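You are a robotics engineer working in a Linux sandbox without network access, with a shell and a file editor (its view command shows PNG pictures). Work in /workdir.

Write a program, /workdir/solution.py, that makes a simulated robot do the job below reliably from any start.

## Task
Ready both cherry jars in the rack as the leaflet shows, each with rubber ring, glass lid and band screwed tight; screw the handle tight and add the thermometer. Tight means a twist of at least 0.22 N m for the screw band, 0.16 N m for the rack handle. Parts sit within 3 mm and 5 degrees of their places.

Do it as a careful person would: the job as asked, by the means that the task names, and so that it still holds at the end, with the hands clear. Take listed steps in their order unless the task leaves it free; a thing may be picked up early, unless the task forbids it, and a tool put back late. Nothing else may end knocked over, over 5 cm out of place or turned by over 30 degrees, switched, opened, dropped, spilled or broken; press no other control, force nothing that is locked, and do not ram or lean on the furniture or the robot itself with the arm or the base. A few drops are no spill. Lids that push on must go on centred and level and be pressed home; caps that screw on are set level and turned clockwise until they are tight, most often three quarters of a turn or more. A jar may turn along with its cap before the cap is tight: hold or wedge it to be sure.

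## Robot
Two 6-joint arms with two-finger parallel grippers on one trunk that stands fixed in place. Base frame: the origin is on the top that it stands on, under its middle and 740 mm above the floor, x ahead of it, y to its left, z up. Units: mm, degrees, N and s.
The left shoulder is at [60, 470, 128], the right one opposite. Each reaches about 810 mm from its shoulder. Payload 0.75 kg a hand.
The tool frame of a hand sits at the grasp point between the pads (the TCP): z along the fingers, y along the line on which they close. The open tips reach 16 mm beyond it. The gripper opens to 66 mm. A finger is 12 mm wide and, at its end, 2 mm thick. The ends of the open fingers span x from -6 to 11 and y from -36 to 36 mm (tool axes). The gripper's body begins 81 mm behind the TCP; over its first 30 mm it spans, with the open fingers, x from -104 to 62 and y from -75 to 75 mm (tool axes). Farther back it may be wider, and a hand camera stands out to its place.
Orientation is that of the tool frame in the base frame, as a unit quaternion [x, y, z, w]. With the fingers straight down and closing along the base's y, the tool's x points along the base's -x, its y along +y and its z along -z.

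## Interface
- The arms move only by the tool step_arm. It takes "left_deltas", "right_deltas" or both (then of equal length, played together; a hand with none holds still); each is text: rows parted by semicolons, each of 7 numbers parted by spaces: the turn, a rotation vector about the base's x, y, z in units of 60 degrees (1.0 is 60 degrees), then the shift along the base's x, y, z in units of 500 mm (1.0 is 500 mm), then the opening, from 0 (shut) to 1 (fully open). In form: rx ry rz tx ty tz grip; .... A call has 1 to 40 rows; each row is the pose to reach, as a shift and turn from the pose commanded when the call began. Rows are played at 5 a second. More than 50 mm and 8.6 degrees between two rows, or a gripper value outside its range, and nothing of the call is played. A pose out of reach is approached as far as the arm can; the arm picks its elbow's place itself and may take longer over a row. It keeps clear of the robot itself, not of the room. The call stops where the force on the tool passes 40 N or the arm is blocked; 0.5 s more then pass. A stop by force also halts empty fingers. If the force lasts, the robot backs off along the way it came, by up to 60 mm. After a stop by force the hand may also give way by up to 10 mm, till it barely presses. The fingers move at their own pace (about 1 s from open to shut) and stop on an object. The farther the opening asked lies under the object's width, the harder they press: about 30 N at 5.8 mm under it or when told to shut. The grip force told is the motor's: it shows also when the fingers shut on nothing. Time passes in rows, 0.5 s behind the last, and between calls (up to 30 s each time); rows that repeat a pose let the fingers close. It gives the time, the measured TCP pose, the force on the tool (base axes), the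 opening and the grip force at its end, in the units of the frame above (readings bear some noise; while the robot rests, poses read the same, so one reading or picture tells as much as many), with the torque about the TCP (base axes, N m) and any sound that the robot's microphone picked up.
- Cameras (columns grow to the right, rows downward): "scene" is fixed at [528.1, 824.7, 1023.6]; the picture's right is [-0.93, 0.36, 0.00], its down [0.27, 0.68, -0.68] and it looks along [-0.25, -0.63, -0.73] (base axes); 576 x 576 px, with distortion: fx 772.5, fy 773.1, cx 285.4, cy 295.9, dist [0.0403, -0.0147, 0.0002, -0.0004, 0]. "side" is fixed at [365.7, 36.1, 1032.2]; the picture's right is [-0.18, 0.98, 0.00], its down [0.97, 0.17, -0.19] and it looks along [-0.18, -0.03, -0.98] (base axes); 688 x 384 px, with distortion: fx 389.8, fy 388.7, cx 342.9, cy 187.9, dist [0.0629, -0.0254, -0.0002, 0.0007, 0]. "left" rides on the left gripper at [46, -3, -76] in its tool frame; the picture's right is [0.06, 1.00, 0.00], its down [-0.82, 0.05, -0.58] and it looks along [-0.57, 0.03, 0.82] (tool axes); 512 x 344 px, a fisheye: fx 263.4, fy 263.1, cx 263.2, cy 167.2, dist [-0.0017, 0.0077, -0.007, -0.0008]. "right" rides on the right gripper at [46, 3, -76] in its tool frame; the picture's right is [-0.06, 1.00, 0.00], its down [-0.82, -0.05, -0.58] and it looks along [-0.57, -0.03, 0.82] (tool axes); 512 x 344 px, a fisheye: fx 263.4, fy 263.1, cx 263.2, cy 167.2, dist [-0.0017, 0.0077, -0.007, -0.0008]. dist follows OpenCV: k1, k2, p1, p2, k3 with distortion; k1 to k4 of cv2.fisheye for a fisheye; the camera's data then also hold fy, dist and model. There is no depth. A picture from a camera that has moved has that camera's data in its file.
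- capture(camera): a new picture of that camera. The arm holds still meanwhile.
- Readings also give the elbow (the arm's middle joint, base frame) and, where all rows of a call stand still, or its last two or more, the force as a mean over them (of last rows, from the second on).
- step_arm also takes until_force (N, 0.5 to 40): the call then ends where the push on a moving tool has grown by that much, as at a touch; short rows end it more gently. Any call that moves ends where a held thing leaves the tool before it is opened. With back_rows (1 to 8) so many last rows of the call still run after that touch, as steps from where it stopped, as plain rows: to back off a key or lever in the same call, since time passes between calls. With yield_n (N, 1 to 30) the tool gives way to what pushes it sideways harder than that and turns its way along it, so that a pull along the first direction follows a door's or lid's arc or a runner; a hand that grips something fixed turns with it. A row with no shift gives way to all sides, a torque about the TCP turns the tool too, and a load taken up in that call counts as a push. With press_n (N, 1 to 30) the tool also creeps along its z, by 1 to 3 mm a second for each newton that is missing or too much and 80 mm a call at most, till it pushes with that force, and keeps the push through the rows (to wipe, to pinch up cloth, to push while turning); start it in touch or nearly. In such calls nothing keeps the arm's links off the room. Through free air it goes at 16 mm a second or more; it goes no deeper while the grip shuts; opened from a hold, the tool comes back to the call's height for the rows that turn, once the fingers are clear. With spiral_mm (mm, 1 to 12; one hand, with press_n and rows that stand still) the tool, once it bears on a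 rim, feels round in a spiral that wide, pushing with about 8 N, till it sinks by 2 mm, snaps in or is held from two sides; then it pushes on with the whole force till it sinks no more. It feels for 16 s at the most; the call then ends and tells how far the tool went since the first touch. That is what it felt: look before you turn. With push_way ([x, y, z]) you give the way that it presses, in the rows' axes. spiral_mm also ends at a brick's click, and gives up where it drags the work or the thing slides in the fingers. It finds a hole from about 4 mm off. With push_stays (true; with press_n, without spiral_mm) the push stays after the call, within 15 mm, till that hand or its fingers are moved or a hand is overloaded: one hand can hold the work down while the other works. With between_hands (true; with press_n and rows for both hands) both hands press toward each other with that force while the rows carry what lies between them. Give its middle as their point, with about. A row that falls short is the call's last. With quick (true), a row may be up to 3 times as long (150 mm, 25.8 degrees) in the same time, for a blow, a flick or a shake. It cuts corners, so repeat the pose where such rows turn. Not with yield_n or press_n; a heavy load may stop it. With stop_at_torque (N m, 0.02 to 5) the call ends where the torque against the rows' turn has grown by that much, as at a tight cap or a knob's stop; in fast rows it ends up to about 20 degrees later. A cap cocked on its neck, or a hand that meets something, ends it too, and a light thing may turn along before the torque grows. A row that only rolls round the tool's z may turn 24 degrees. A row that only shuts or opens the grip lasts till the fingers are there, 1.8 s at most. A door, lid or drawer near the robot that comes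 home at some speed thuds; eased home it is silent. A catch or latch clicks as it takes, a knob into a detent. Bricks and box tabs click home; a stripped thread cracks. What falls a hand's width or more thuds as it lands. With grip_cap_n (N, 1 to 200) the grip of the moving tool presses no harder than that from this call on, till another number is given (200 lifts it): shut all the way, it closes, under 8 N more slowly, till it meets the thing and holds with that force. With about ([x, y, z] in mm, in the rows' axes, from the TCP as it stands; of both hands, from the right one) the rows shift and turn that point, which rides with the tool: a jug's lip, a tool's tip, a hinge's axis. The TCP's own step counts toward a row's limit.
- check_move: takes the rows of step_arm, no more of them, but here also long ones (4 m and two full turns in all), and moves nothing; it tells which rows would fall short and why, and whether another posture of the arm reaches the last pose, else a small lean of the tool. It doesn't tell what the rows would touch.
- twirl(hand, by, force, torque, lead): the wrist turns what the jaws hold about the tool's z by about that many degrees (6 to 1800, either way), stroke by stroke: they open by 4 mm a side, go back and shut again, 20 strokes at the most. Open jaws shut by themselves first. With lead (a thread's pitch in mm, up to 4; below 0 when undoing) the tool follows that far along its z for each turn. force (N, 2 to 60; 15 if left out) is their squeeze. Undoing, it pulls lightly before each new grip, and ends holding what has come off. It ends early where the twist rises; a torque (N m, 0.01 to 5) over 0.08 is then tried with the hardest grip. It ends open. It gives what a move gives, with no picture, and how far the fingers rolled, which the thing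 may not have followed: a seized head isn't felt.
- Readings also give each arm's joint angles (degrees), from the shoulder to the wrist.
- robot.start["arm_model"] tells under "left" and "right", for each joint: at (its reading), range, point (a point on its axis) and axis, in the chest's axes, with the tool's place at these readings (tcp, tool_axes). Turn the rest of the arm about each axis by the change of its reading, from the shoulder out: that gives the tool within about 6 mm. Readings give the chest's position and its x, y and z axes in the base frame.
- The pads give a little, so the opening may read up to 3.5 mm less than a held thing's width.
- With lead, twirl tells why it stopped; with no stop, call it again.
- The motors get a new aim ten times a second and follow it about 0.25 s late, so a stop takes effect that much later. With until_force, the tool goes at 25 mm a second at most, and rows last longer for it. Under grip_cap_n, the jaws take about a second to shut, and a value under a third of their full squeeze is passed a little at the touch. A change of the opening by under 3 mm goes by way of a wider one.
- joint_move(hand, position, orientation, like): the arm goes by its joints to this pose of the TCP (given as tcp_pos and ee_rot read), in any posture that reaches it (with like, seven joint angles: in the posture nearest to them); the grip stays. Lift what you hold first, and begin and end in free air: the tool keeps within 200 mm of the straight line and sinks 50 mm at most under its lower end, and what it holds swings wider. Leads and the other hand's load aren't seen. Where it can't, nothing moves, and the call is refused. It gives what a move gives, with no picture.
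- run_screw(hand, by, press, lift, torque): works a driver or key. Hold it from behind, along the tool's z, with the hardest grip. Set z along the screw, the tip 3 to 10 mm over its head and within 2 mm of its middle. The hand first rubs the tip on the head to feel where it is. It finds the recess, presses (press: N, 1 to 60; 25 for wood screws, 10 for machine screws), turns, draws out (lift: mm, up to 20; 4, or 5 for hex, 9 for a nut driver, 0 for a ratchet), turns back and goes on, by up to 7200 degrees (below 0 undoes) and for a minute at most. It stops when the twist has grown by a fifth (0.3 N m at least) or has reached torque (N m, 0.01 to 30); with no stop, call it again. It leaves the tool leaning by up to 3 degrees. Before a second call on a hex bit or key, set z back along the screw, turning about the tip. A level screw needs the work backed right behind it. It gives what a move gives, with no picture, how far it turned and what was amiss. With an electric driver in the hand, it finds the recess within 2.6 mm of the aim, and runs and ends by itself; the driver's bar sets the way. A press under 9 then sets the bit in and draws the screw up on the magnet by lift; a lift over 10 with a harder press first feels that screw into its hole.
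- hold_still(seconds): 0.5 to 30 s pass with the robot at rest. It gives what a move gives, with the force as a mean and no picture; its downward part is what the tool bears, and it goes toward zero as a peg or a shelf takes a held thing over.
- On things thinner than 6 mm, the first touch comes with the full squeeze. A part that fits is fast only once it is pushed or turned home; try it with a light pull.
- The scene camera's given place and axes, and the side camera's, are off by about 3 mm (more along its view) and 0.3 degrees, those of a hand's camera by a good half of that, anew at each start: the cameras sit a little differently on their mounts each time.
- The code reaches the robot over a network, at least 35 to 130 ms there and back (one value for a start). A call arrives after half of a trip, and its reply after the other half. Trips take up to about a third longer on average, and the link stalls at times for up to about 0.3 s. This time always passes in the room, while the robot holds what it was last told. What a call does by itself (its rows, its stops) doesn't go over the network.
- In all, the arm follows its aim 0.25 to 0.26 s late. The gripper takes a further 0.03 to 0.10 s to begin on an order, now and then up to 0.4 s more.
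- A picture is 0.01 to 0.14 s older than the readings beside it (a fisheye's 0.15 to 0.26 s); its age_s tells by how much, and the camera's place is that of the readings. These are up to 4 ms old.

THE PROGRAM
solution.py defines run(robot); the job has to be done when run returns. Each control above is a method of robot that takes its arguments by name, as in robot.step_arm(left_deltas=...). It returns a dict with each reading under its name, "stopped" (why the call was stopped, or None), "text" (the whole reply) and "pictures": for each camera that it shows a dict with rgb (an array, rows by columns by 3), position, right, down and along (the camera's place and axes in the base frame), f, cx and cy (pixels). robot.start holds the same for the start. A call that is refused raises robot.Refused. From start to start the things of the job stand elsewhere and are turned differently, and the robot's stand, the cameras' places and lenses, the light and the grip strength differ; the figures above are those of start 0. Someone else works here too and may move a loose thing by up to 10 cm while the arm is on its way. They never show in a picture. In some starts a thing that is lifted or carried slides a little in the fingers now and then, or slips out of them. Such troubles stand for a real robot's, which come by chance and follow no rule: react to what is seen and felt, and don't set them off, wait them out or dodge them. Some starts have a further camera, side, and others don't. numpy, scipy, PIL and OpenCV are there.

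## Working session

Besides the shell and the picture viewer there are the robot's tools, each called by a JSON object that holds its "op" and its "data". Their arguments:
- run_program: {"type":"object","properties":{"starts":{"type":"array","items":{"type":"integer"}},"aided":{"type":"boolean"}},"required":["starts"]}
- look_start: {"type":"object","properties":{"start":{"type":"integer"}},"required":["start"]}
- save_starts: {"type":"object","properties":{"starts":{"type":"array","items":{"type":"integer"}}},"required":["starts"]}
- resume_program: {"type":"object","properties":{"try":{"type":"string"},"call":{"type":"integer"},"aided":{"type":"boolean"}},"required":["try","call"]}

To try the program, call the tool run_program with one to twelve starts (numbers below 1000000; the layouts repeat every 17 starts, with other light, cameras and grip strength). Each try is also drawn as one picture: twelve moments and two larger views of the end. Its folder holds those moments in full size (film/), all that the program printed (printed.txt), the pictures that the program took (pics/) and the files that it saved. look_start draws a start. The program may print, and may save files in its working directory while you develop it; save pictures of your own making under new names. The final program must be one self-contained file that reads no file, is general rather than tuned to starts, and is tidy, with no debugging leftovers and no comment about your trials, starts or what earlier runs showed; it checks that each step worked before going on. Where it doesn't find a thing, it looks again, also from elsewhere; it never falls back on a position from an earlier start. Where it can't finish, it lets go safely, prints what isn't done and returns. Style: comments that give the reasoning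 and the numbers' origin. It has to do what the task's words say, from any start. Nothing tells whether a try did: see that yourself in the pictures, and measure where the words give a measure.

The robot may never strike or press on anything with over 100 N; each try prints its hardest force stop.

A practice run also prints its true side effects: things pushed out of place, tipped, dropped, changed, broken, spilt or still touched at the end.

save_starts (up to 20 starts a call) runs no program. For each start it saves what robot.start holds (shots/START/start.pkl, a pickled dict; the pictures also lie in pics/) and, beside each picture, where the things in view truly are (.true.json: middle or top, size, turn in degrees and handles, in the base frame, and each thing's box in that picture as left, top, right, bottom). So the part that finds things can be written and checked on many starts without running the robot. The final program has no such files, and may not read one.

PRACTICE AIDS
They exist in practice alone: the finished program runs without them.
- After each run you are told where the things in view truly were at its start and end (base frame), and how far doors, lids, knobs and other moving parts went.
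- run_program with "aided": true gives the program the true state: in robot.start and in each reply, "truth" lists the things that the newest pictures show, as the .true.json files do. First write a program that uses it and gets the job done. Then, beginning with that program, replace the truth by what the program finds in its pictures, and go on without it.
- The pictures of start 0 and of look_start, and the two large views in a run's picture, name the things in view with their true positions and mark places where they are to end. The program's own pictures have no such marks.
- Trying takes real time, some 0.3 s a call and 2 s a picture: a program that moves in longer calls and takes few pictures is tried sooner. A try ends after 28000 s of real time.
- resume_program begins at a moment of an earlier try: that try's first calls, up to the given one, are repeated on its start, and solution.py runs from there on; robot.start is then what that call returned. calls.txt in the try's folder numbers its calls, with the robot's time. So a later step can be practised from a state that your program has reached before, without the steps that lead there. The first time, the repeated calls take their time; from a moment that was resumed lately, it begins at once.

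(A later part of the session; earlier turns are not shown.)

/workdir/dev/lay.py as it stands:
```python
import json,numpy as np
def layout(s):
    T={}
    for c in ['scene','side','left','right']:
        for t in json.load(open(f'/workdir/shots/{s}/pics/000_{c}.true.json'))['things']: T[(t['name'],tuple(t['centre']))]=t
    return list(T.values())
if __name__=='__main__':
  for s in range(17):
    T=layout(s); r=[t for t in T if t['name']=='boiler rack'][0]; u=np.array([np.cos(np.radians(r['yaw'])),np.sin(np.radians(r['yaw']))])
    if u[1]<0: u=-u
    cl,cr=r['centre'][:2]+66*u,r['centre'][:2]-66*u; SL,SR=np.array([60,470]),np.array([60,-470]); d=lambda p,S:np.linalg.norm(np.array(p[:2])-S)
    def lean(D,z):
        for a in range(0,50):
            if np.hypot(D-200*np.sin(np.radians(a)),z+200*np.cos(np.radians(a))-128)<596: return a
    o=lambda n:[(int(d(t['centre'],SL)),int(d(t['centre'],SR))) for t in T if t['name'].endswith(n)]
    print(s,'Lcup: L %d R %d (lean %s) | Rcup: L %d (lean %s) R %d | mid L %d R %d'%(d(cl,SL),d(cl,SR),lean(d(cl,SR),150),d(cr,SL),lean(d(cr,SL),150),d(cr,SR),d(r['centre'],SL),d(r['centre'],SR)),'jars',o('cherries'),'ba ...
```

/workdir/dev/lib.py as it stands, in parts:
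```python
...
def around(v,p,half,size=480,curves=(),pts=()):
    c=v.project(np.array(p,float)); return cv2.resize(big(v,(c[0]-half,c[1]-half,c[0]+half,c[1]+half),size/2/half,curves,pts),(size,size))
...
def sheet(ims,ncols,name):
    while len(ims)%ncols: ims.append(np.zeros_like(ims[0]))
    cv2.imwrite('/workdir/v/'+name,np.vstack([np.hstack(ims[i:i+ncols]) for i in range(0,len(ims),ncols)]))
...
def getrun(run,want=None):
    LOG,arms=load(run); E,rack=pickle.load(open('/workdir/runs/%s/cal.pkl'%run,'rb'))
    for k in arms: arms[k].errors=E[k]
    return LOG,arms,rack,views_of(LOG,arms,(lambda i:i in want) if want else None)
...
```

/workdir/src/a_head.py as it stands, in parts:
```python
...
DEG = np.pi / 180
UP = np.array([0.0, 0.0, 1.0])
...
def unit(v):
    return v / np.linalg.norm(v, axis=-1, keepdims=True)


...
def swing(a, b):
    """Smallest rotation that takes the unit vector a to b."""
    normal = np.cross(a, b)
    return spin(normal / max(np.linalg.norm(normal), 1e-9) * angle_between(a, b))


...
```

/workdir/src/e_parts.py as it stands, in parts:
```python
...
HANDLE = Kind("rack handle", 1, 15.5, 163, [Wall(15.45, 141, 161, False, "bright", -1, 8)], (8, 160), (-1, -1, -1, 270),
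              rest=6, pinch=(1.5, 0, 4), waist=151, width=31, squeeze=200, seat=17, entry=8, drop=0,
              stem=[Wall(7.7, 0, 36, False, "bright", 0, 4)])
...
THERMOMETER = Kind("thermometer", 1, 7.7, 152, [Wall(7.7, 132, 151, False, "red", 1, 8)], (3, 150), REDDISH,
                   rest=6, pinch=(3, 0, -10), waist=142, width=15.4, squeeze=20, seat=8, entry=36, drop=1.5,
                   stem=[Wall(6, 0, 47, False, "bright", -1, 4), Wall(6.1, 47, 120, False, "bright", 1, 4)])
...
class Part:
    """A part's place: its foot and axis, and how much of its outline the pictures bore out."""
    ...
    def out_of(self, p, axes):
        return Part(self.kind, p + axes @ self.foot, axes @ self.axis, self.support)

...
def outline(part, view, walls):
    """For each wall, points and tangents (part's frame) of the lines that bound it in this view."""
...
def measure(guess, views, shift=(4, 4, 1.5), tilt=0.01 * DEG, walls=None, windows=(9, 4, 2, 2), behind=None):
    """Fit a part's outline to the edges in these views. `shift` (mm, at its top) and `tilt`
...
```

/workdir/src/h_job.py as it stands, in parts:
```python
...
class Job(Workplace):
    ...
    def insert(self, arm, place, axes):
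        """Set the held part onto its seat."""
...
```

```bash
cd /workdir && sed -n '/def play/,/def grip/p' src_old_1730/b_arm.py; sed -n '/def insert/,/def let_go/p' src_old_1730/h_job.py; for d in runs/015_*; do echo $d; grep -E "FAILED|END" $d/dev.txt | cut -c1-200; grep -c TROUBLE $d/dev.txt; done
```

```text
    def play_at(self, q):
        return PLAY + PLAY_PER_NM * abs(self.weights(q))

    def command(self, q, lead):
        """The joint angles to ask for, so that the arm stands at q with this lead."""
        return q + lead * self.play_at(q) - DRAG_PER_NM * self.weights(q)

    def pose(self, q=None, errors=None):
        """True TCP and tool axes."""
        q = self.q if q is None else q
        return self.chain(q + self.bend(q, self.errors if errors is None else errors))[:2]

    def camera(self, q=None, errors=None):
        """True place and axes of the hand camera."""
        errors = self.errors if errors is None else errors
        p, axes = self.pose(q, errors)
        return p + axes @ (self.mount + errors[9:12]), axes @ self.mount_axes @ spin(errors[12:])

    def roll_for(self, p, axes):
        """Wrist roll that this pose needs; none when the camera looks away from the shoulder."""
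        return wrap(heading_of(axes) - bearing(p - self.shoulder))

    def ceiling(self, p, axes):
        """Greatest height that the TCP reaches over p with these axes."""
        wrist = p - self.hand_length * axes[:, 2]
        rise = np.sqrt(max(REACH ** 2 - apart(wrist, self.shoulder) ** 2, 0))
        return self.shoulder[2] + rise + self.hand_length * axes[2, 2]

    def forearm(self, p, axes):
        """The wrist's place and the forearm's direction (elbow up) for this pose."""
        to_wrist = p - self.hand_length * axes[:, 2] - self.shoulder
        slope = np.arcsin(unit(to_wrist)[2]) - np.arccos(min(np.linalg.norm(to_wrist) / STRETCHED, 1))
        return self.shoulder + to_wrist, np.cos(slope) * flat(bearing(to_wrist)) + np.sin(slope) * UP

    def reaches(self, p, axes):
        wrist, forearm = self.forearm(p, axes)
        # Nearer than 135 mm, the hand would stand on the arm's own foot.
        if np.linalg.norm(wrist - self.shoulder) > REACH + 0.5 or apart(wrist, self.shoulder) < 135:
            return False
        hinge = np.cross(forearm, axes[:, 2])
        rolls = angle_between(hinge, flat(bearing(wrist - self.shoulder) + np.pi / 2)), angle_between(hinge, axes[:, 1])
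        # The wrist bends 126 degrees at most, and must not come straight.
        return max(rolls) < ROLL_LIMIT and 18 * DEG < angle_between(forearm, axes[:, 2]) < 120 * DEG

    def joints_for(self, p, axes, near):
        """Joint readings, next to those `near`, at which the tool truly has this pose."""
        q = near.copy()
        for _ in range(40):
            error, jacobian = self.miss(q + self.bend(q, self.errors), p, axes)
            step = np.linalg.solve(jacobian, error)
            q += step * min(1, 0.4 / max(abs(step).max(), 1e-9))
            if abs(step).max() < 1e-4:
                return q
        raise Trouble("a pose is out of the %s arm's reach" % self.side)

    def call(self, rows, **options):
        """One step_arm call; rows are (rotation vector, shift) from the commanded pose."""
        grip = self.asked_opening / FULL_OPEN
        text = ";".join(" ".join("%.6f" % v for v in (*(turn / (60 * DEG)), *(shift / 500), grip))
                        for turn, shift in rows)
        reply = self.robot.step_arm(**{self.side + "_deltas": text}, **options)
        self.read(reply)
        if reply["stopped"]:
            self.lead = np.zeros(6)
            raise Trouble("the %s arm was stopped: %s" % (self.side, reply["stopped"]))

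    def send(self, commands):
        """Go through these joint commands, one a row; the first is the one that stands now."""
        poses = [self.chain(commands[0])[:2]]
        for a, b in zip(commands, commands[1:]):
            p, axes = self.chain(b)[:2]
            # A row may be 50 mm and 8.6 degrees long.
            size = max(np.linalg.norm(p - poses[-1][0]) / 46, np.linalg.norm(turn_of(axes @ poses[-1][1].T)) / (8 * DEG))
            poses += [self.chain(q)[:2] for q in np.linspace(a, b, int(size) + 2)[1:]]
        # Short calls keep each one's turn under half a circle, where it is unambiguous.
        for k in range(0, len(poses) - 1, 21):
            p0, axes0 = poses[k]
            self.call([(turn_of(axes @ axes0.T), p - p0) for p, axes in poses[k + 1:k + 22]])

    def play(self, path):
        """Run through these joint readings, one a row. Where a joint turns round, its
        command first jumps across the play, so that the tool keeps to the path."""
        begin, lead, expected, way = self.q, self.lead, self.q, np.zeros(6)
        commands = [self.command(begin, lead)]
        for q in path:
            moves = abs(q - expected) > NEGLIGIBLE
            way = np.where(moves, np.sign(q - expected), way)
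            lead = np.where(moves, way * np.maximum(1, way * lead), lead)
            expected = np.where(moves, q, expected)
            commands.append(self.command(expected, lead))
        self.send(commands)
        # A joint that has moved stands at the edge of its play; one that stuck needs more lead.
        moved = (way != 0) & (abs(self.q - begin) > 1.5 * NEGLIGIBLE)
        self.lead = np.where(moved, way, np.clip(lead + (expected - self.q) / self.play_at(self.q), -2.5, 2.5))

    def nudge(self, step, lead=None):
        """Add a small step to the joints' commands, and set their lead if one is given. The
        step is spread over rows, since a joint that breaks loose under a jolt overshoots."""
        begin, lead = self.q, self.lead if lead is None else lead
        self.send(np.linspace(self.command(begin, self.lead), self.command(begin + step, lead), 4))
        self.lead = np.clip(lead + (begin + step - self.q) / self.play_at(self.q), -2, 2)

    def follow(self, poses):
        """Run through these true poses, one a row."""
        path = [self.q]
        for p, axes in poses:
            path.append(self.joints_for(p, axes, path[-1]))
        self.play(path[1:])

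    def go(self, p, axes, pace=25.0):
        """Straight to a pose, about `pace` mm a row. It ends within some 2 mm."""
        p0, axes0 = self.pose()
        turn = turn_of(axes @ axes0.T)
        rows = max(np.linalg.norm(p - p0) / pace, np.linalg.norm(turn) / (6 * DEG))
        self.follow([(p0 + t * (p - p0), spin(t * turn) @ axes0) for t in eased(rows)])

    def rise(self, by, pace=12.0):
        p, axes = self.pose()
        self.go(at_height(p, max(p[2], min(p[2] + by, self.ceiling(p, axes)))), axes, pace)

    def where(self, point):
        """A point of the tool frame in the base frame."""
        p, axes = self.pose()
        return p + axes @ point

    def descent(self, point):
        """Joint steps that let a point of the tool down by 1 mm, and the wrist's steps that
        shift it by 1 mm along x and y."""
        _, _, axes, points = self.chain(self.q)
        jacobian = np.vstack([np.cross(axes, self.where(point) - points).T, axes.T])
        fall = np.linalg.solve(jacobian, np.r_[-UP, 0, 0, 0])
        # The shoulder moves in jerks. Under a forearm that is about level, it can stay at rest.
        if unit(points[4] - points[2])[2] > -np.sin(8 * DEG):
            fall = np.zeros(6)
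            fall[2:5] = np.linalg.solve(jacobian[:3, 2:5], -UP)
        steer = np.zeros((6, 2))
        steer[3:5] = np.linalg.pinv(jacobian[:2, 3:5])
        return fall, steer

    def lower(self, point, goal, slack=0.0, step=3.0):
        """Let a point of the tool down onto `goal` in short steps. The wrist, which has the
        least play, steers it to within `slack` mm of the plumb line. False if something stops it."""
        owed = 0.0      # descent that was asked for and has not come
        for count in range(40):
            now = self.where(point)
            left, off = now[2] - goal[2], apart(now, goal)
            if left < 0.7:
                return True
            down = min(step, 0.75 * left + 0.4)
            fall, steer = self.descent(point)
            lead = self.lead.copy()
            if count == 0:
                lead[1:3] = np.sign(fall[1:3]) * [0.9, 0.4]
            self.nudge(down * fall + steer @ (goal - now)[:2] * 0.8 * max(1 - slack / max(off, 1e-6), 0), lead)
            # In free air a joint may stick for two steps, but then it catches up.
            owed = max(owed + down - 1.5 * (now[2] - self.where(point)[2]), -2)
            dbg('   lower', self.where(point) - goal, 'owed %.1f' % owed, self.force)
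            if owed > 6.5:
                self.nudge(-0.6 * owed * fall)
                return False
        return False

    def grip(self, opening, **options):
    def insert(self, arm, place, base, axes):
        """Set the held part onto its seat, over the place's `base`."""
        kind = arm.load.kind
        for offset in SEARCH:
            hover = base + (kind.seat + kind.entry + HOVER) * UP
            self.move(arm, hover - axes @ arm.load.foot, axes)
            view = arm.look()
            self.check_load(arm, view)
            # Part and place in one picture: the arm's errors drop out. A jar hides its cup.
            seen = None if kind is JAR else self.locate(view, place, 0.25)
            if seen is not None:
                base = at_height(seen, base[2])
            goal, foot = base + kind.seat * UP + offset, arm.load.foot
            if angle_between(axes @ arm.load.axis, UP) > 1.5 * DEG:
                axes = swing(axes @ arm.load.axis, UP) @ axes
                arm.go(goal + (kind.entry + HOVER) * UP - axes @ foot, axes, 4.0)
            if arm.lower(foot, goal + (kind.entry + 2) * UP) and apart(arm.where(foot), goal) < 1.0:
                # Once in, the part guides itself, and steering would only push the rack about.
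                arm.lower(foot, goal + (kind.entry - 4) * UP, 0.6) and arm.lower(foot, goal + 0.8 * UP, 2.0)
            dbg('inserted', kind.name, arm.where(foot) - goal, truth_of(kind, arm.where(foot)))
            if arm.where(foot)[2] < goal[2] + 3:
                part = self.check_load(arm, arm.look())
                if part.foot[2] < goal[2] + 4 and part.tilt < 6 * DEG:
                    return
            arm.rise(hover[2] - arm.where(foot)[2], 5.0)
        raise Trouble("the %s does not go into its place" % kind.name)

    def let_go(self, arm, kind):
runs/015_start0
296 FAILED the rubber ring at the first cup the rubber ring could not be fitted
8
runs/015_start10
281 FAILED the rubber ring at the first cup the rubber ring could not be fitted
283 END r rack [157, -40, 22] y-75.0 t0 | erries [140, 23, 61] y-119.0 t0 | ss lid [-48, -117, 6] y-86.0 t0 | erries [174, -104, 61] y-76.0 t0
8
runs/015_start11
240 FAILED the jar at the first cup the jar could not be fitted
243 END r rack [171, 46, 22] y89.0 t0 | ss lid [303, 135, 6] y85.0 t0 | r ring [254, -134, 18] y80.0 t0 | handle [0, 141, 88] y57.0 t0
8
runs/015_start13
279 FAILED the rubber ring at the first cup the rubber ring could not be fitted
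281 END r rack [190, 110, 22] y71.0 t0 | erries [212, 172, 61] y127.0 t0 | ss lid [328, 181, 6] y116.0 t0 | erries [168, 49, 61] y119.0 t0 | r ring [296, -167, 18] y82.0 t0 | handle [50, 189, 88] y97.
8
runs/015_start14
318 FAILED the rubber ring at the first cup the rubber ring could not be fitted
320 END r rack [211, 11, 22] y60.0 t0 | erries [244, 68, 61] y69.0 t0 | erries [177, -45, 61] y46.0 t0 | w band [150, 183, 14] y98.0 t0 | handle [38, 144, 88] y109.0 t0
8
runs/015_start15
1077 FAILED the rubber ring at the second cup the rubber ring could not be fitted
1079 END r rack [179, -44, 22] y61.0 t0 | erries [147, -101, 61] y53.0 t0 | r ring [211, 15, 106] y166.0 t0 | ss lid [276, 123, 6] y75.0 t0 | erries [211, 15, 61] y61.0 t0 | w band [176, 133, 14] y82.
8
runs/015_start16
294 FAILED the rubber ring at the first cup the rubber ring could not be fitted
296 END r rack [137, 45, 22] y95.0 t0 | erries [131, 110, 61] y103.0 t0 | erries [144, -20, 61] y68.0 t0 | handle [-3, 180, 88] y96.0 t0
8
runs/015_start2
1154 FAILED tightening the handle the rack handle does not get tight
1205 FAILED the thermometer the thermometer could not be fitted
9
runs/015_start4
1119 FAILED tightening the handle the rack handle does not get tight
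1171 FAILED the thermometer the thermometer could not be fitted
9
runs/015_start5
305 FAILED the rubber ring at the first cup the rubber ring could not be fitted
8
runs/015_start7
790 FAILED tightening the band at the second cup the fingers do not get down round the screw band
1117 FAILED tightening the handle the rack handle does not get tight
1234 END r rack [150, -70, 22] y84.0 t0 | erries [142, -136, 61] y50.0 t0 | r ring [155, -3, 106] y167.0 t0 | ss lid [143, -136, 114] y135.0 t0 | erries [156, -4, 61] y117.0 t0 | r ring [142, -136, 10
4
runs/015_start9
406 FAILED the glass lid at the second cup the glass lid could not be fitted
409 END r rack [171, -10, 22] y-82.0 t0 | erries [162, 56, 61] y-98.0 t0 | r ring [179, -75, 106] y2.0 t0 | erries [179, -75, 61] y-82.0 t0 | r ring [162, 57, 106] y-17.0 t0 | handle [277, -181, 88] y
8
```

```bash
cd /workdir && cat dev/lib.py; cat dev/fake.py | head -120; ls runs/019_start15 runs/019_start15/* | head -40
```

```text
import sys, pickle, glob, os, numpy as np
sys.path.insert(0,'/workdir/dev')
for f in sorted(glob.glob('/workdir/src/[a-h]_*.py')):
    if 'dev_' not in f: exec(compile(open(f).read(),f,'exec'))
np.set_printoptions(precision=2, suppress=True, linewidth=220)
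def dbg(*a): pass
class R: pass
def load(run):
    LOG=pickle.load(open('/workdir/runs/%s/log.pkl'%run,'rb'))
    r=R(); r.start=LOG[0][2]
    arms={s:Arm(r,s) for s in('left','right')}
    return LOG,arms
def views_of(LOG,arms,want=None):
    out={}; truth=LOG[0][2].get('truth')
    for i,(n,k,o) in enumerate(LOG):
        if 'left_tcp_pos' in o:
            for a in arms.values(): a.read(o)
        truth=o.get('truth') or truth
        if n=='capture' and k['camera'] in arms and (want is None or want(i)):
            v=View(o['pictures'][k['camera']],arms[k['camera']]); v.raw=o['pictures'][k['camera']]['rgb']; v.truth=truth; v.i=i; out[i]=v
    return out
def big(v,box,scale,curves=(),pts=()):
    x0,y0,x1,y1=[int(b) for b in box]
    M=np.array([[scale,0,-(x0)*scale],[0,scale,-(y0)*scale]],float)
    im=cv2.warpAffine(np.ascontiguousarray(v.raw[...,::-1]),M,(int((x1-x0)*scale),int((y1-y0)*scale)),flags=cv2.INTER_CUBIC)
    C=[(0,255,0),(255,255,0),(0,255,255),(255,0,255),(255,128,0),(0,128,255),(255,255,255)]
    for c,col in zip(curves,C*5):
        for p in (v.project(c)-[x0,y0])*scale: cv2.circle(im,(int(round(p[0])),int(round(p[1]))),1,col,-1)
    for p in pts: cv2.circle(im,tuple(int(round(t)) for t in (p-[x0,y0])*scale),2,(0,0,255),-1)
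    cv2.putText(im,str(v.i),(2,12),0,.45,(0,255,255))
    return im
def around(v,p,half,size=480,curves=(),pts=()):
    c=v.project(np.array(p,float)); return cv2.resize(big(v,(c[0]-half,c[1]-half,c[0]+half,c[1]+half),size/2/half,curves,pts),(size,size))
def circ(c,r,z=None,n=60):
    t=np.linspace(0,2*np.pi,n,endpoint=False); c=np.array([c[0],c[1],c[2] if z is None else z],float)
    return c+r*np.stack([np.cos(t),np.sin(t),0*t],1)
def sheet(ims,ncols,name):
    while len(ims)%ncols: ims.append(np.zeros_like(ims[0]))
    cv2.imwrite('/workdir/v/'+name,np.vstack([np.hstack(ims[i:i+ncols]) for i in range(0,len(ims),ncols)]))
FLIP=np.array([7, 11, 12, 13, 8, 9, 10, 0, 4, 5, 6, 1, 2, 3])
NAMES = {'jar': 'open jar of cherries', 'thermometer': 'bottling thermometer'}
def getrun(run,want=None):
    LOG,arms=load(run); E,rack=pickle.load(open('/workdir/runs/%s/cal.pkl'%run,'rb'))
    for k in arms: arms[k].errors=E[k]
    return LOG,arms,rack,views_of(LOG,arms,(lambda i:i in want) if want else None)
def drawn(v,part,half=None,size=380,walls=None):
    cs=[part.foot+p@swing(UP,part.axis).T for w,p,t in outline(part,v,walls or part.kind.walls)]
    c=part.at((walls or part.kind.walls)[0].high); half=half or 263*1.5*part.kind.radius/np.linalg.norm(c-v.p)+6
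    im=around(v,c,half,size,cs); cv2.putText(im,'%.2f'%part.support,(2,26),0,.45,(0,255,255)); return im
def resid(v,part,walls=None,window=3):
    out=[]
    for wall,points,tg in outline(part,v,walls or part.kind.walls):
        world=part.foot+points@swing(UP,part.axis).T
        px,n=v.across(world,tg@swing(UP,part.axis).T); keep=v.shows(px)
        off,sl=v.edges(wall.channel,px,n,window,wall.sign)
        ang=(np.arctan2(points[:,1],points[:,0])-bearing(v.p-part.foot))/DEG%360; o=np.argsort(ang)
        out.append('r%.1f: '%wall.radius+' '.join('%d:%.1f/%d'%(ang[k],off[k],sl[k]) for k in o[::3] if keep[k]))
    return '\n   '.join(out)
# dry run: ideal arm with play, perception replaced by the layout's truth; checks planning on all layouts
import sys,pickle,json,time,numpy as np
sys.path.insert(0,'/workdir'); sys.path.insert(0,'/workdir/dev')
import solution as S
from lay import layout
from scipy.spatial.transform import Rotation as Rot
class Fake:
    class Refused(Exception): pass
    def __init__(s,n):
        s.start=pickle.load(open(f'/workdir/shots/{n}/start.pkl','rb')); s.T=s.start['truth']=layout(n); s.st={k:v for k,v in s.start.items() if k not in('pictures','text')}; s.arm={h:S.Arm(s,h) for h in('left','right')}; s.n=0; s.rows=0; s.pics=0; s.width={'left':0,'right':0}; s.qmax=np.zeros(6)
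    def step_arm(s,**k):
        s.n+=1
        for h,a in s.arm.items():
            if h+'_deltas' not in k: continue
            p0,R0=a.pose(); pp,RR=p0,R0; rows=k[h+'_deltas'].split(';'); assert len(rows)<=40; s.rows+=len(rows)
            for r in rows:
                v=np.array(r.split(),float); p=p0+v[3:6]*500; R=S.spin(v[:3]*60*S.DEG)@R0
                assert np.linalg.norm(p-pp)<50 and np.linalg.norm(S.turn_of(R@RR.T))<8.6*S.DEG; pp,RR=p,R
                qc=a.joints_for(p,R,a.q); a.q=qc; c=qc+S.DRAG_PER_NM*a.weights(qc); pl=.9*a.play_at(qc); a.qr=np.clip(getattr(a,'qr',c),c-pl,c+pl)
                assert abs(qc[5])<175*S.DEG and abs(qc[3])<175*S.DEG and 8*S.DEG<qc[4]<126*S.DEG and qc[2]>2*S.DEG and -104*S.DEG<qc[1]<70*S.DEG,qc/S.DEG
            a.qr=a.qr+.1*(c-a.qr)
            pr,Rr=a.pose(a.qr); q=np.insert(a.qr,2,0)/S.DEG
            s.st.update({h+'_tcp_pos':pr,h+'_ee_rot':Rot.from_matrix(Rr).as_quat(),h+'_joint angles':q,h+'_opening':max(v[6]*66,s.width[h] if v[6]==0 else 0)})
            s.st[h+'_wrist_torque']=[0,0,.4 if s.n%23==0 else 0]
        s.st['t']=s.rows/5+s.n*.65
        return dict(s.st)
    def capture(s,camera): s.pics+=1; return dict(pictures=s.start['pictures'],stopped=None)
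GRASP,HOLD,PICK=S.Job.grasp,S.Job.hold_jar,S.Job.pick
def dry(n,verbose):
    f=Fake(n); rk=[t for t in f.T if t['name']=='boiler rack'][0]; rack=np.array([*rk['centre'][:2],rk['yaw']*S.DEG])
    S.dump=lambda:None
    S.dbg=lambda *a: print(*[round(float(x),1) if isinstance(x,float) else x for x in a][:(3 if a[0]=='TROUBLE' else 99)]) if a[0] in verbose else None
    S.show_truth=lambda:''
    S.fit_mount=lambda *a:np.zeros(3); S.match_holes=lambda *a:(rack,[0],None); S.calibrate=lambda a,m,s,r:(rack,[0]); S.has_colour=lambda *a:True
    S.holes_near=lambda *a:([0],0,np.zeros(3)); S.plainly_shows=lambda *a:False
    S.measure=lambda g,*a,**k: S.Part(g.kind,g.foot,g.axis,1.)
    S.Arm.twist=lambda a,n=1: .4 if n>1 or np.random.rand()<.05 else 0
    gone=[]
    S.spot=lambda view,kind,area: [S.Part(kind,[*t['centre'][:2],kind.rest],support=1.) for t in f.T if t['name']==S.NAMES.get(kind.name,kind.name) and all(S.apart(t['centre'],g)>5 for g in gone)]
    def grasp(self,arm,part,*a): gone.append(part.foot); f.width[arm.side]=part.kind.width; return GRASP(self,arm,part,*a)
    def hold(self,arm,*a): f.width[arm.side]=58; return HOLD(self,arm,*a)
    S.Job.grasp=grasp; S.Job.hold_jar=hold
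    if hasattr(S,'jar_offset'): S.jar_offset=lambda *a:np.zeros(3)
    S.across_ribs=lambda v,r:next((t['yaw'] for t in f.T if t['name']=='ring board'),-80)*S.DEG
    t0=time.time(); S.run(f); print('start',n,'calls',f.n,'rows',f.rows,'pics',f.pics,'t %.0f'%f.st['t'],'%.0fs'%(time.time()-t0),flush=True)
if __name__=='__main__':
    for n in sys.argv[2:]: dry(int(n),sys.argv[1].split(','))
runs/019_start15/cal.pkl
runs/019_start15/calls.txt
runs/019_start15/check.pkl
runs/019_start15/dev.txt
runs/019_start15/film.png
runs/019_start15/log.pkl
runs/019_start15/printed.txt
runs/019_start15/solution.py

runs/019_start15:
cal.pkl
calls.txt
check.pkl
dev.txt
film
film.png
log.pkl
pics
printed.txt
solution.py

runs/019_start15/film:
00_0s.png
01_40s.png
02_80s.png
03_120s.png
04_170s.png
05_233s.png
06_321s.png
07_440s.png
08_609s.png
09_714s.png
10_836s.png
11_928s.png

runs/019_start15/pics:
000_left.json
000_left.png
000_right.json
000_right.png
```

```bash
cd /workdir && awk '/===== jar/,/inserted/' runs/015_start2/dev.txt | cut -c1-130 | head -70; echo; awk '/===== rack handle/,/inserted/' runs/015_start2/dev.txt | cut -c1-130 | head -50
```

```text
104 ===== jar first cup right 75.94 0.0
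111 locate holes (7, array([ 0.66, -0.  ,  0.  ]))
111 pick jar [ 185.51 -298.71   -1.53] gap 43 heading 54
117 close [ 184.8  -299.48    0.67] 1.0 ('off', array([3.8, 1.5, 0.7]), [0.0, 106.0], 'tilt', 0)
118    lower [-0.71  1.33 22.57] owed -0.7 [-1.5  0.2  3.6]
119    lower [-1.2   0.79 18.25] owed -1.2 [-0.1  0.   2.9]
120    lower [-1.24  1.58 11.7 ] owed -2.0 [-0.1 -0.5  3.6]
121    lower [-1.9   1.16  4.82] owed -2.0 [ 0.2 -0.5  3.2]
122    lower [-1.16  1.28  1.02] owed -2.0 [0.3 0.5 3.8]
123    lower [-1.16  1.18 -0.28] owed -2.0 [-0.9 -0.1  3.4]
124    lower [0.4  0.93 8.57] owed 1.3 [-0.1  0.6  2.7]
125    lower [0.16 0.47 5.59] owed -0.2 [ 1.  -0.5  3.2]
126    lower [0.29 0.4  2.27] owed -2.0 [0.6 0.3 3. ]
127    lower [0.26 0.27 0.97] owed -1.8 [-0.8  0.8  3.9]
128    lower [ 0.54  0.53 -0.38] owed -2.0 [-0.3  0.4  3.2]
130 gripped 47.3 [ 0.53  0.03 -1.23]
137 in hand [ 6.34  0.03 97.52] [ 1.77  0.03 -0.24] top [ 0.2  -0.32 -0.22] tilt 1.76 1.0 ('off', array([ 6.1, -0.1,  0.6]), [39.0
138    lower [-0.08  0.46  6.72] owed -1.4 [ 2.3  8.  -1.1]
139    lower [-0.28 -0.29  1.13] owed -2.0 [ 3.6 11.3 -0.9]
140    lower [-0.28 -0.28  0.13] owed -2.0 [ 2.2 11.6  0. ]
141    lower [-1.27 -3.52 -1.44] owed -2.0 [ 2.6 10.6 -2. ]
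142    lower [-1.98 -6.1   8.03] owed -2.0 [ 4.  11.5 -1.2]
143    lower [-1.08 -3.97  6.85] owed -0.8 [ 3.4 11.  -0.9]
144    lower [-1.31 -3.04  2.94] owed -2.0 [ 2.3 10.  -0.3]
145    lower [-0.65 -2.    1.1 ] owed -2.0 [ 2.5 10.8 -1.2]
146    lower [-0.65 -2.    1.1 ] owed -0.8 [ 0.7  3.6 -1.8]
147    lower [-0.69 -1.84  1.12] owed 0.5 [ 1.6  5.2 -0.7]
148    lower [-0.74 -1.05  0.43] owed 0.7 [ 3.4 12.7  6.4]
148 inserted jar [-0.74 -1.05  1.23] ([185.0, 50.0, 61.0], [8.0, 115.0], 1, 139.0)
155 ===== jar second cup right 71.05 0.0
158 locate holes (7, array([-0.79,  0.04,  0.  ]))
158 pick jar [  95.76 -212.5     0.76] gap 108 heading 82
164 close [  96.27 -211.8     1.2 ] 1.0 ('off', array([4.3, 1.2, 1.2]), [0.0, 106.0], 'tilt', 0)
165    lower [ 0.29  2.09 21.93] owed -1.4 [-0.8  0.3  3. ]
166    lower [ 0.24  1.29 16.73] owed -2.0 [-0.1  0.1  3.9]
167    lower [ 0.26  1.19 10.5 ] owed -2.0 [0.  0.2 3.7]
168    lower [0.34 1.43 5.04] owed -2.0 [0.3 0.3 4.1]
169    lower [0.26 0.95 0.66] owed -2.0 [-0.3  0.5  2.6]
170    lower [0.56 1.59 9.55] owed 1.3 [0.5 1.2 3. ]
171    lower [ 0.11 -0.27  6.21] owed -0.7 [0.7 0.9 4.2]
172    lower [ 0.02 -0.38  3.99] owed -1.0 [ 0.2 -0.6  3.6]
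173    lower [0.04 0.54 0.23] owed -2.0 [1.7 0.4 3.7]
175 gripped 46.4 [-0.1   0.35 -0.25]
181 in hand [ 6.88 -0.64 98.9 ] [ 1.97 -0.64  0.16] top [ 0.29 -0.23  0.2 ] tilt 1.63 0.92 ('off', array([ 4.9, -0.3,  0.8]), [41.
183    lower [-0.93  0.75  9.43] owed 0.2 [0.9 2.5 0.4]
184    lower [-0.8   0.85  7.25] owed -0.0 [ 1.1  1.8 -0.1]
185    lower [0.31 0.36 4.63] owed -1.0 [1.  1.8 0. ]
186    lower [0.25 0.44 2.8 ] owed -0.7 [0.3 1.3 0.7]
187    lower [ 0.31 -0.49  0.39] owed -1.8 [-0.8  0.5  0. ]
188    lower [ 0.12 -0.83  4.  ] owed -0.6 [0.5 1.8 0.2]
189    lower [ 0.49 -0.57  2.68] owed 0.4 [-0.2  1.4  0.3]
190    lower [ 0.34 -0.98  0.56] owed -0.3 [1.1 1.7 0.6]
191    lower [ 0.2  -1.39 14.8 ] owed 1.5 [0.2 3.  0.8]
192    lower [ 0.26 -1.46 12.09] owed 0.5 [ 1.1  2.1 -0.7]
193    lower [-0.   -1.28  9.73] owed -0.1 [-0.6  1.1  0.3]
194    lower [ 0.34 -1.04  8.05] owed 0.4 [0.7 1.4 0. ]
195    lower [ 0.16 -0.9   5.38] owed -0.6 [ 0.7 -0.5  0.5]
196    lower [ 0.17 -0.91  2.11] owed -2.0 [0.9 0.8 0.2]
197    lower [ 0.28 -0.86  0.7 ] owed -2.0 [0.5 2.9 6.7]
198    lower [ 0.43 -0.13  0.5 ] owed -1.4 [0.4 3.  6.9]
198 inserted jar [ 0.43 -0.13  1.3 ] ([187.0, -84.0, 61.0], [8.0, 115.0], 1, 81.0)

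867 ===== rack handle stud left -74.92 0.0
872 locate tube [ 0.23 -1.25  0.14] 0.96 None
872 locate stud [ 0.07 -0.24  0.  ] 0.6
872 pick rack handle [ 36.42 232.97   5.55] gap 59 heading -96
878 close [ 41.35 233.88   5.88] 1.0 ('off', array([ 4.3, -0.1, -0.6]), [6.0, 169.0], 'tilt', 0)
879    lower [ 2.01 -2.42 24.12] owed 0.6 [ 0.4 -3.6  3.1]
880    lower [ 1.08 -1.05 16.82] owed -2.0 [ 0.2 -4.9  2.5]
881    lower [ 0.99 -1.52 12.4 ] owed -2.0 [-0.5 -3.4  2.9]
882    lower [ 1.17 -1.1   6.78] owed -2.0 [-1.  -2.5  4.6]
883    lower [ 0.92 -0.99  2.29] owed -2.0 [-1.3 -0.8  3.6]
884    lower [ 1.19 -0.41  0.39] owed -2.0 [-1.  -0.8  3.3]
885    lower [ 1.04 -2.65  9.61] owed 1.8 [0.1 0.5 4.3]
886    lower [ 0.02 -1.44  6.19] owed -0.3 [ 0.  -0.8  3. ]
887    lower [ 0.11 -0.4   3.27] owed -1.7 [-0.6 -0.2  4.2]
888    lower [ 0.04 -0.48  0.35] owed -2.0 [0.8 0.4 4.3]
890 gripped 30.7 [ 0.04 -0.42 -0.11]
897 in hand [  4.39   0.8  154.85] [-0.03  0.8  -0.02] top [-0.29  0.11 -0.01] tilt 1.3 0.78 ('off', array([ 4.7,  0.5, -0.6]), [4
897 locate tube [-0.02 -0.08  0.12] 1.0 None
897 locate stud [ 0.04  0.19 -0.  ] 0.44
898    lower [ 0.67 -2.24  9.89] owed -1.4 [ 1.5 -7.6  2.3]
899    lower [ 0.5  -1.46  8.57] owed -0.4 [ 2.  -9.   3.4]
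900    lower [-0.22  0.62  4.36] owed -2.0 [ 2.8 -9.8  2.4]
901    lower [-0.36  0.56  0.94] owed -2.0 [ 2.8 -9.7  2.9]
902    lower [ 0.09 -0.75  0.72] owed -1.2 [  1.4 -10.    3.7]
903    lower [ 0.11 -0.44 -1.19] owed -2.0 [  2.7 -10.2   3.5]
904    lower [-0.32  0.1   2.73] owed -0.1 [ 0.1 -2.4 -0.8]
905    lower [-0.33  0.23  2.64] owed 2.2 [ 2.4 -5.3  3. ]
906    lower [-0.61  1.11 -1.28] owed -1.3 [ 3.  -9.3  3.4]
907    lower [-0.4  -0.28  1.35] owed 1.0 [ 2.1 -9.5  2.7]
908    lower [-0.13 -0.69  0.52] owed 1.2 [ 2.7 -9.5  2.7]
908 inserted rack handle [-0.13 -0.69  1.32] ([185.0, -18.0, 100.0], [18.0, 182.0], 1, 91.0)
```

```bash
cd /workdir && cat dev/jt.py; awk '/===== rack handle/,/inserted/' runs/019_start15/dev.txt | cut -c1-150 | head -70
```

```text
# exact command track: per call final command and reading, in joint space
import sys; sys.path.insert(0,'/workdir/dev')
from lib import *
def track(run,s,d0=(-.7,-1.5,8),r0=(-.38,-.2,0)):
    LOG,arms=load(run); a=arms[s]
    p=a.chain(a.q)[0]+d0; Rc=spin(np.array(r0)*DEG)@a.chain(a.q)[1]; qc=a.q.copy(); out=[]
    for i,(n,k,o) in enumerate(LOG[1:],1):
        if s+'_deltas' not in k: continue
        a.read(o); rows=[np.array(r.split(),float) for r in k[s+'_deltas'].split(';')]; path=[]
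        for v in rows:
            try: qc=a.joints_for(p+v[3:6]*500,spin(v[:3]*60*DEG)@Rc,qc)
            except Trouble: return a,out
            path.append(qc)
        p=p+v[3:6]*500; Rc=spin(v[:3]*60*DEG)@Rc
        _,J=a.miss(a.q,p,Rc); tau=J.T@np.r_[a.force/1000,a.torque*0]+J[3:].T@a.torque
        out.append(dict(i=i,path=np.array(path),qc=qc,q=a.q.copy(),tau=tau,w=a.weights(a.q),op=a.opening,t=o['t'],F=a.force))
        if o['stopped']: break
    return a,out
if __name__=='__main__':
    a,T=track(sys.argv[1],sys.argv[2]); lo,hi=int(sys.argv[3]),int(sys.argv[4])
    for b,c in zip(T,T[1:]):
        if lo<=c['i']<=hi:
            J=[0,1,2,3,4]
            f=lambda v:' '.join('%5.2f'%x for x in v)
            print(c['i'],'%2d'%len(c['path']),'dcmd',f(np.clip((c['qc']-b['qc'])/DEG,-9.9,9.9)[J]),'| dq',f(np.clip((c['q']-b['q'])/DEG,-9.9,9.9)[J]),'| e',f(((c['qc']-c['q'])/DEG)[J]),'| tau',f(c['tau'][J]))
101 ===== rack handle stud left -76.8 0.0
104 locate tube [0.21 1.41 0.1 ] 0.96 None
104 locate stud [-0.19 -0.38  0.  ] 0.56
104 pick rack handle [ 21.15 187.54   3.5 ] heading -98
110 close [ 20.2  187.58   5.51] [-0.14  0.03  0.13] 1.0 ('off', array([ 1.2,  1.6, -1. ]), [6.0, 169.0], 'tilt', 0)
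111    lower [0.54 0.23 9.12] [ 1.4 -0.9  3.5] [-1.    1.    1.   -0.18 -1.    2.41]
112    lower [0.67 0.38 2.83] [ 0.2  3.3 -0.7] [-1.03  0.94  0.06  1.02  1.48  0.5 ]
113    lower [ 0.77 -0.03  2.26] [ 0.5 -0.1  0.5] [-1.28  0.8   0.05  2.    0.08  0.13]
114    lower [-0.59 -0.08  2.15] [-0.5 -0.1  1.5] [-0.86  0.79  0.02 -0.36  0.34  1.5 ]
115    lower [-0.51 -0.55  0.91] [-0.4  2.9 -0.2] [-0.81  1.01 -0.02 -0.99  1.4   1.52]
116    lower [-0.52 -0.61  0.85] [-0.5  1.5  0.6] [-0.81  0.97  0.02 -1.64  1.91  1.52]
117    lower [-0.03 -0.58  0.66] [-0.3 -0.6  1.2] [-0.13  0.94 -0.01 -2.    2.    2.  ]
118    lower [-0.06  0.07  0.58] [-0.4  0.9  1.2] [-0.28  1.13  0.01  0.06  1.72  1.95]
120 gripped 30.4 [-0.14  0.45 -0.05] turn [-0.14  0.37  0.37]
123 in hand [  4.99  -0.07 154.89] [ 3.42 -0.07 -0.06] top [-0.32  0.54 -0.  ] tilt 1.1 0.76 ('off', array([ 1.4,  3.2, -0.2]), [52.0, 215.0], 'tilt',
127 in hand [  1.55   1.15 154.46] [-3.44  1.22 -0.43] top [ 0.54 -0.32 -0.48] tilt 0.45 0.9 ('off', array([ 2. ,  3.8, -1.5]), [81.0, 244.0], 'tilt',
127 the right arm finds no free way
127 the right arm finds no free way
131 in hand [  1.54   0.83 154.37] [-0.01 -0.32 -0.09] top [ 0.05  0.06 -0.09] tilt 1.39 0.78 ('off', array([ 1.5,  2.9, -1.3]), [38.0, 201.0], 'tilt'
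131    lower [ 0.29  0.17 20.19] [  3.5 -15.7   3.4] [-1.   -1.    1.    0.48 -1.    0.32]
132    lower [ 0.55 -1.08 16.75] [  3.1 -15.9   2.6] [-1.01 -0.58 -0.67  0.72  2.    0.39]
133    lower [ 0.27  0.84 17.07] [-0.3  2.5 -5.2] [-0.26 -0.18 -0.87 -0.17  0.85  0.42]
134    lower [ 0.66  0.08 17.37] [-0.7 -0.5 -0.8] [ 0.13  0.15 -0.73 -0.05 -0.58  0.51]
135    lower [ 1.41 -2.78 15.56] [ 1.5 -9.4  2.6] [ 0.15  0.48 -1.43  0.58  2.    0.42]
136    lower [ 0.42 -0.83 15.36] [-1.4  4.9 -3.6] [-0.04  0.48 -1.48  0.82  1.95  0.49]
137    lower [-0.13 -0.11 15.65] [-0.9 -1.2  0.6] [-0.02  0.76 -1.29  0.52  0.93  0.47]
138    lower [-0.2   1.37 15.33] [-3.8 13.8 -6.3] [ 0.11  0.93 -0.82  0.6  -1.51  0.34]
139    lower [-0.4   0.64 15.33] [-3.7 12.8 -5.3] [ 0.23  0.9  -0.7   0.09 -1.95  0.5 ]
140    lower [ 0.51 -2.42 14.12] [ 1.4 -3.7  3.2] [ 0.48  1.13 -0.88 -0.42  0.24  0.6 ]
141    lower [ 0.32 -1.44 13.62] [-2.   7.6 -2.8] [ 0.5   1.13 -1.07 -0.46  1.21  0.46]
142    lower [ 0.4  -1.24 13.26] [-1.2  1.6  0.8] [ 0.57  1.11 -1.12 -0.46  2.    0.48]
143    lower [ 0.37 -0.94 12.9 ] [ 1.2 -2.8  2.5] [ 0.57  1.07 -1.1   0.12  2.    0.48]
144    lower [ 0.23 -0.87 12.32] [ 1.3 -3.8  2.6] [ 0.5   1.05 -1.25  0.2   2.    0.47]
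145    lower [-0.31  1.64 11.45] [-1.   3.3 -0.9] [ 0.57  1.06 -1.6   0.17  1.16  0.36]
146    lower [-0.49  2.14 10.25] [-3.5 14.3 -6.9] [ 0.58  0.94 -1.55  0.13 -1.25  0.36]
147    lower [-0.44  1.38 10.3 ] [-0.4  4.7 -2.1] [ 0.53  0.93 -1.48  0.1  -2.    0.47]
148    lower [ 0.23 -0.85 10.09] [ 0.7 -0.3  0.6] [ 0.65  0.91 -1.5  -0.12 -0.85  0.52]
149    lower [0.27 0.63 9.33] [-2.1  9.3 -4.8] [ 0.5   0.9  -1.77  0.72 -0.1   0.5 ]
150    lower [-0.01  0.49  9.32] [-0.4  2.9 -2.7] [ 0.57  0.9  -1.76  0.57 -0.36  0.51]
151    lower [-0.02  0.51  9.23] [-0.3  3.  -1.7] [ 0.57  0.89 -1.76  0.65 -0.62  0.51]
152    lower [-0.02  0.42  9.13] [ 0.5 -1.7  1.2] [ 0.55  0.88 -1.75  0.73 -0.83  0.51]
153    lower [-0.03  0.25  8.94] [-1.1  2.8 -0.1] [ 0.53  1.02 -1.73  0.78 -1.22  0.5 ]
154    lower [ 0.6  -1.5   8.61] [ 0.6 -4.8  1.7] [ 0.69  1.13 -1.7   0.75  0.    0.56]
155    lower [0.03 0.51 8.26] [-2.6 10.8 -5.8] [ 0.59  1.12 -1.75  0.99 -0.64  0.53]
156    lower [0.03 0.4  8.25] [-2.5 11.  -4.6] [ 0.58  1.11 -1.73  1.11 -0.86  0.52]
157    lower [-0.23  0.59  6.7 ] [-4.4 13.1 -5.8] [ 0.51  1.1  -1.69  1.07 -1.35  0.5 ]
158    lower [-0.25 -0.05  6.39] [-0.7  5.6 -1.8] [ 0.53  1.2  -1.54  0.86 -1.34  0.38]
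159    lower [-0.05 -0.74  6.1 ] [-2.2  5.1 -0.3] [ 0.46  1.34 -1.53  1.01 -1.03  0.5 ]
160    lower [-0.18 -0.05  3.37] [-1.9  8.3 -2. ] [ 0.51  1.28 -1.53  0.94 -1.47  0.4 ]
161    lower [-0.06 -1.65  2.49] [ 0.2 -1.1  1.9] [ 0.32  1.42 -1.46  0.99 -0.59  0.37]
162    lower [ 0.24 -1.37 -0.73] [-1.6  5.9  1.8] [ 0.59  1.33 -1.46  0.94 -0.58  0.31]
162 inserted rack handle [ 0.24 -1.37 -0.73] ([179.0, -45.0, 99.0], [17.0, 180.0], 0, 131.0)
```

```bash
cd /workdir && grep -l "left the tool" runs/*/dev.txt; grep -B3 -A6 "TEXT.*left the tool" runs/015*/dev.txt | cut -c1-330; grep -h TROUBLE runs/015*/dev.txt | cut -c1-90 | sed 's/^[0-9]* //' | cut -c1-60 | sort | uniq -c | sort -rn
```

```text
runs/015_start9/dev.txt
runs/015_start9/dev.txt-307    lower [-0.85  0.29  1.44] owed -2.0 [ 0.1 -2.1  1.1]
runs/015_start9/dev.txt-308    lower [-1.07  0.23  0.6 ] owed -1.8 [0.2 0.4 3.5]
runs/015_start9/dev.txt-310 gripped 46.3 [-0.95  0.12  0.44]
runs/015_start9/dev.txt:312 TEXT stopped in row 10 (right hand): the held thing left the tool; the commanded pose is now the measured one ['stopped in row 10 (right hand): the held thing left the tool; the commanded pose is now the measured one']
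runs/015_start9/dev.txt-312 TROUBLE the right arm was stopped: stopped in row 10 (right hand): the held thing left the tool; the commanded pose is now the measured one r rack [171, -10, 22] y-82.0 t0 | erries [162, 55, 61] y-98.0 t0 | r ring [179, -75, 106] y2.0 t0 | ss lid [6, -123, 6] y-58.0 t0 | erries [179, -75, 61] y-82.0 t
runs/015_start9/dev.txt-328 ===== glass lid second cup right 79.25 0.0
runs/015_start9/dev.txt-331 locate jar [ 0.12 -0.14  0.44] 0.98 ('off', array([-1.9,  1. ,  0.4]), [8.0, 114.0], 'tilt', 0)
runs/015_start9/dev.txt-331 pick glass lid [   6.05 -121.33   -2.85] gap 14 heading 49
runs/015_start9/dev.txt-339 close [   5.88 -123.87   -1.88] 1.0 ('off', array([-0.1, -0.9, -1.6]), [0.0, 13.0], 'tilt', 0)
runs/015_start9/dev.txt-340    lower [-1.38  2.86 10.4 ] owed -0.8 [1.  1.2 2.7]
      8 TROUBLE the rubber ring does not go into its place r rack [1
      8 TROUBLE the right arm finds no free way r rack [141, 35, 22]
      8 TROUBLE the left arm finds no free way r rack [210, -15, 22]
      8 TROUBLE the left arm finds no free way r rack [184, -24, 22]
      8 TROUBLE the left arm finds no free way r rack [160, 4, 22] y
      8 TROUBLE a pose is out of the right arm's reach r rack [211, 
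      8 TROUBLE a pose is out of the right arm's reach r rack [190, 
      8 TROUBLE a pose is out of the right arm's reach r rack [137, 
      8 TROUBLE a pose is out of the left arm's reach r rack [157, -
      7 TROUBLE a pose is out of the right arm's reach r rack [171, 
      6 TROUBLE the right arm finds no free way r rack [171, 46, 22]
      4 TROUBLE the tube is not where it was r rack [150, -70, 22] y
      1 TROUBLE the screw band has been moved r rack [186, -18, 22] 
      1 TROUBLE the right arm was stopped: stopped in row 10 (right 
      1 TROUBLE the rack handle has been moved r rack [211, -16, 22]
      1 TROUBLE the jar has been moved r rack [171, 46, 22] y89.0 t0
      1 TROUBLE the jar does not go into its place r rack [171, 46, 
```

```bash
cd /workdir && grep -E "in hand|=====|inserted|SITS|highest" runs/019_start15/dev.txt | cut -c1-220 | tail -12; cat dev/th.py; grep -h "in hand" runs/015*/dev.txt | awk '{print}' | python3 -c "
import sys,re,numpy as np
for l in sys.stdin:
    v=re.findall(r'\[([^\]]*)\]',l)
    t=np.array(v[2].split(),float)
    if np.abs(t).max()>1.8: print(l[:200].strip())
" | head -40
```

```text
372 in hand [  2.93  -1.53 154.46] [ 1.49 -2.24  0.07] top [-0.22  0.31  0.09] tilt 1.53 0.74 ('off', array([ 1.4,  3.3, -0.6]), [18.0, 181.0], 'tilt', 1)
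372 highest 0.33 [-3.45  1.48 -0.09]
380 SITS rack handle [ 1.54  0.37 -0.84] tilt 0.58 0.88 True ('off', array([ 1.8,  2.2, -1.3]), [17.0, 180.0], 'tilt', 0)
380 ===== handle right 12 0.0 29
614 ===== thermometer tube left -213.44 0.0
641 in hand [  6.98  -0.18 129.87] [ 4.72 -0.18  0.04] top [-0.84  0.58  0.14] tilt 1.53 0.66 ('off', array([ 0.9,  3.7, -0.4]), [54.0, 206.0], 'tilt', 1)
645 in hand [  1.77   0.33 128.72] [-5.21  0.5  -1.15] top [ 1.42 -0.02 -1.24] tilt 1.32 0.77 ('off', array([ 2.1,  3.4, -0.9]), [83.0, 236.0], 'tilt', 1)
650 in hand [  3.43   0.02 128.71] [ 1.66 -0.31 -0.01] top [-0.38 -0.1  -0.01] tilt 3.57 0.66 ('off', array([ 2.6,  1.9, -0.8]), [55.0, 208.0], 'tilt', 3)
677 inserted thermometer [-0.29 -1.23  0.46] ([213.0, -63.0, 87.0], [11.0, 163.0], 0, 2.0)
679 in hand [  3.28   0.17 128.85] [-0.15  0.15  0.14] top [-0.05 -0.06  0.14] tilt 0.34 0.58 ('off', array([ 1.4,  2.1, -1.6]), [10.0, 163.0], 'tilt', 0)
679 highest -0.02 [-0.49 -1.33 -0.07]
684 SITS thermometer [-4.34 -0.99  0.25] tilt 1.74 1.0 True ('off', array([0.1, 2.7, 0.2]), [8.0, 160.0], 'tilt', 0)
import sys; sys.path.insert(0,'/workdir/dev')
from lib import *
import re
def inhand(run,i):
    for l in open('/workdir/runs/%s/dev.txt'%run):
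        if l.startswith('%d in hand'%i): return np.array(re.search(r'\[(.*?)\]',l).group(1).split(),float)
ims=[]
for run,i,K in (('019_start15',641,THERMOMETER),('019_start15',645,THERMOMETER),('019_start15',650,THERMOMETER),('019_start15',679,THERMOMETER),('019_start2',122,HANDLE),('019_start2',126,HANDLE),('019_start2',130,HANDLE),('019_start2',157,HANDLE)):
    LOG,arms,rack,V=getrun(run,[i]); v=V[i]
    foot=inhand(run,i); c=v.tcp+v.tool@(foot-[0,0,25])
    ims+=[around(v,c,24,480)]
sheet(ims,4,'a.png')
244 in hand [3.6  0.28 9.25] [-0.82 -0.06 -2.25] top [ 0.12 -0.15 -2.29] tilt 18.38 1.0 ('off', array([2.2, 3. , 0.2]), [121.0, 144.0], 'tilt', 18)
147 in hand [32.93  0.83 92.13] [ 2.96  0.31 -2.96] top [ 1.74  0.1  -2.59] tilt 0.72 0.8 ('off', array([-4.1, -2.9,  2.2]), [41.0, 151.0], 'tilt', 2)
114 in hand [ 7.01 -0.39 98.32] [ 1.48 -0.39  1.78] top [0.18 0.38 1.82] tilt 1.8 0.83 ('off', array([-0.5, -1.5,  0.2]), [39.0, 147.0], 'tilt', 1)
242 in hand [ 4.24 -0.3  10.95] [-1.35 -0.04 -2.13] top [-0.61  0.03 -2.42] tilt 15.32 0.9 ('off', array([-1.2, -0.4,  0.5]), [117.0, 137.0], 'tilt', 15)
148 in hand [11.59  0.51 96.89] [ 1.39  0.29 -1.94] top [ 2.24  0.29 -2.  ] tilt 1.11 0.94 ('off', array([-2.3, -4.9,  2.1]), [8.0, 115.0], 'tilt', 1)
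212 in hand [  7.9   -0.11 100.4 ] [1.17 0.33 2.06] top [-1.89 -0.12  2.17] tilt 0.47 0.92 ('off', array([-0.3, -1.5, -0.6]), [8.0, 115.0], 'tilt', 1)
277 in hand [ 3.01 -0.2   8.85] [-1.7   0.   -3.43] top [-0.9   0.01 -3.51] tilt 16.12 0.95 ('off', array([-0.9, -1.7,  0.3]), [103.0, 121.0], 'tilt', 16)
293 in hand [ 4.58 -0.03  9.58] [ 1.19  0.06 -4.04] top [ 1.18  0.02 -4.04] tilt 1.35 0.75 ('off', array([1.5, 2.1, 2.1]), [103.0, 117.0], 'tilt', 9)
297 in hand [ 4.76 -0.09 12.59] [ 0.17 -0.07  3.02] top [-0.25 -0.04  3.03] tilt 8.25 0.92 ('off', array([ 0.8,  2.2, -0.6]), [120.0, 134.0], 'tilt', 9)
365 in hand [ 4.34 -0.3   8.87] [-0.65 -0.23 -2.95] top [-0.98  0.1  -2.85] tilt 8.39 0.85 ('off', array([ 1.1,  2.1, -0.1]), [126.0, 138.0], 'tilt', 9)
1181 in hand [  7.41  -2.39 156.36] [ 1.65 -2.39  2.65] top [-1.21  0.67  2.75] tilt 2.39 0.42 ('off', array([ 6.1,  1. , -2. ]), [57.0, 209.0], 'tilt', 1)
239 in hand [  8.32  -0.04 100.15] [1.08 0.17 2.57] top [-2.51  0.23  2.73] tilt 1.9 1.0 ('off', array([-3.9, -1.2, -1.8]), [8.0, 116.0], 'tilt', 2)
```

```bash
cd /workdir && cat > dev/th2.py <<'E'
import sys; sys.path.insert(0,'/workdir/dev')
from lib import *
import re
def inhand(run,i):
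    for l in open('/workdir/runs/%s/dev.txt'%run):
        if l.startswith('%d in hand'%i): return np.array(re.search(r'\[(.*?)\]',l).group(1).split(),float)
ims=[]
for run,i,K in (('019_start15',645,THERMOMETER),('019_start15',127,HANDLE),('019_start2',126,HANDLE)):
    LOG,arms,rack,V=getrun(run,[i]); v=V[i]
    foot=inhand(run,i); c=v.tcp+v.tool@(foot-[0,0,45])
    P=Part(K,foot,unit(np.array(K.pinch)-foot)).out_of(v.tcp,v.tool)
    P=measure(P,[v],shift=(2,2,2),tilt=1.5*DEG,walls=K.walls+K.stem)
    cs=[P.foot+p@swing(UP,P.axis).T for w,p,t in outline(P,v,K.walls+K.stem)]
    ims+=[around(v,c,40,560),around(v,c,40,560,cs)]
sheet(ims[::2]+ims[1::2],3,'a.png')
E
python3 dev/th2.py
```

```text
(no output)
```

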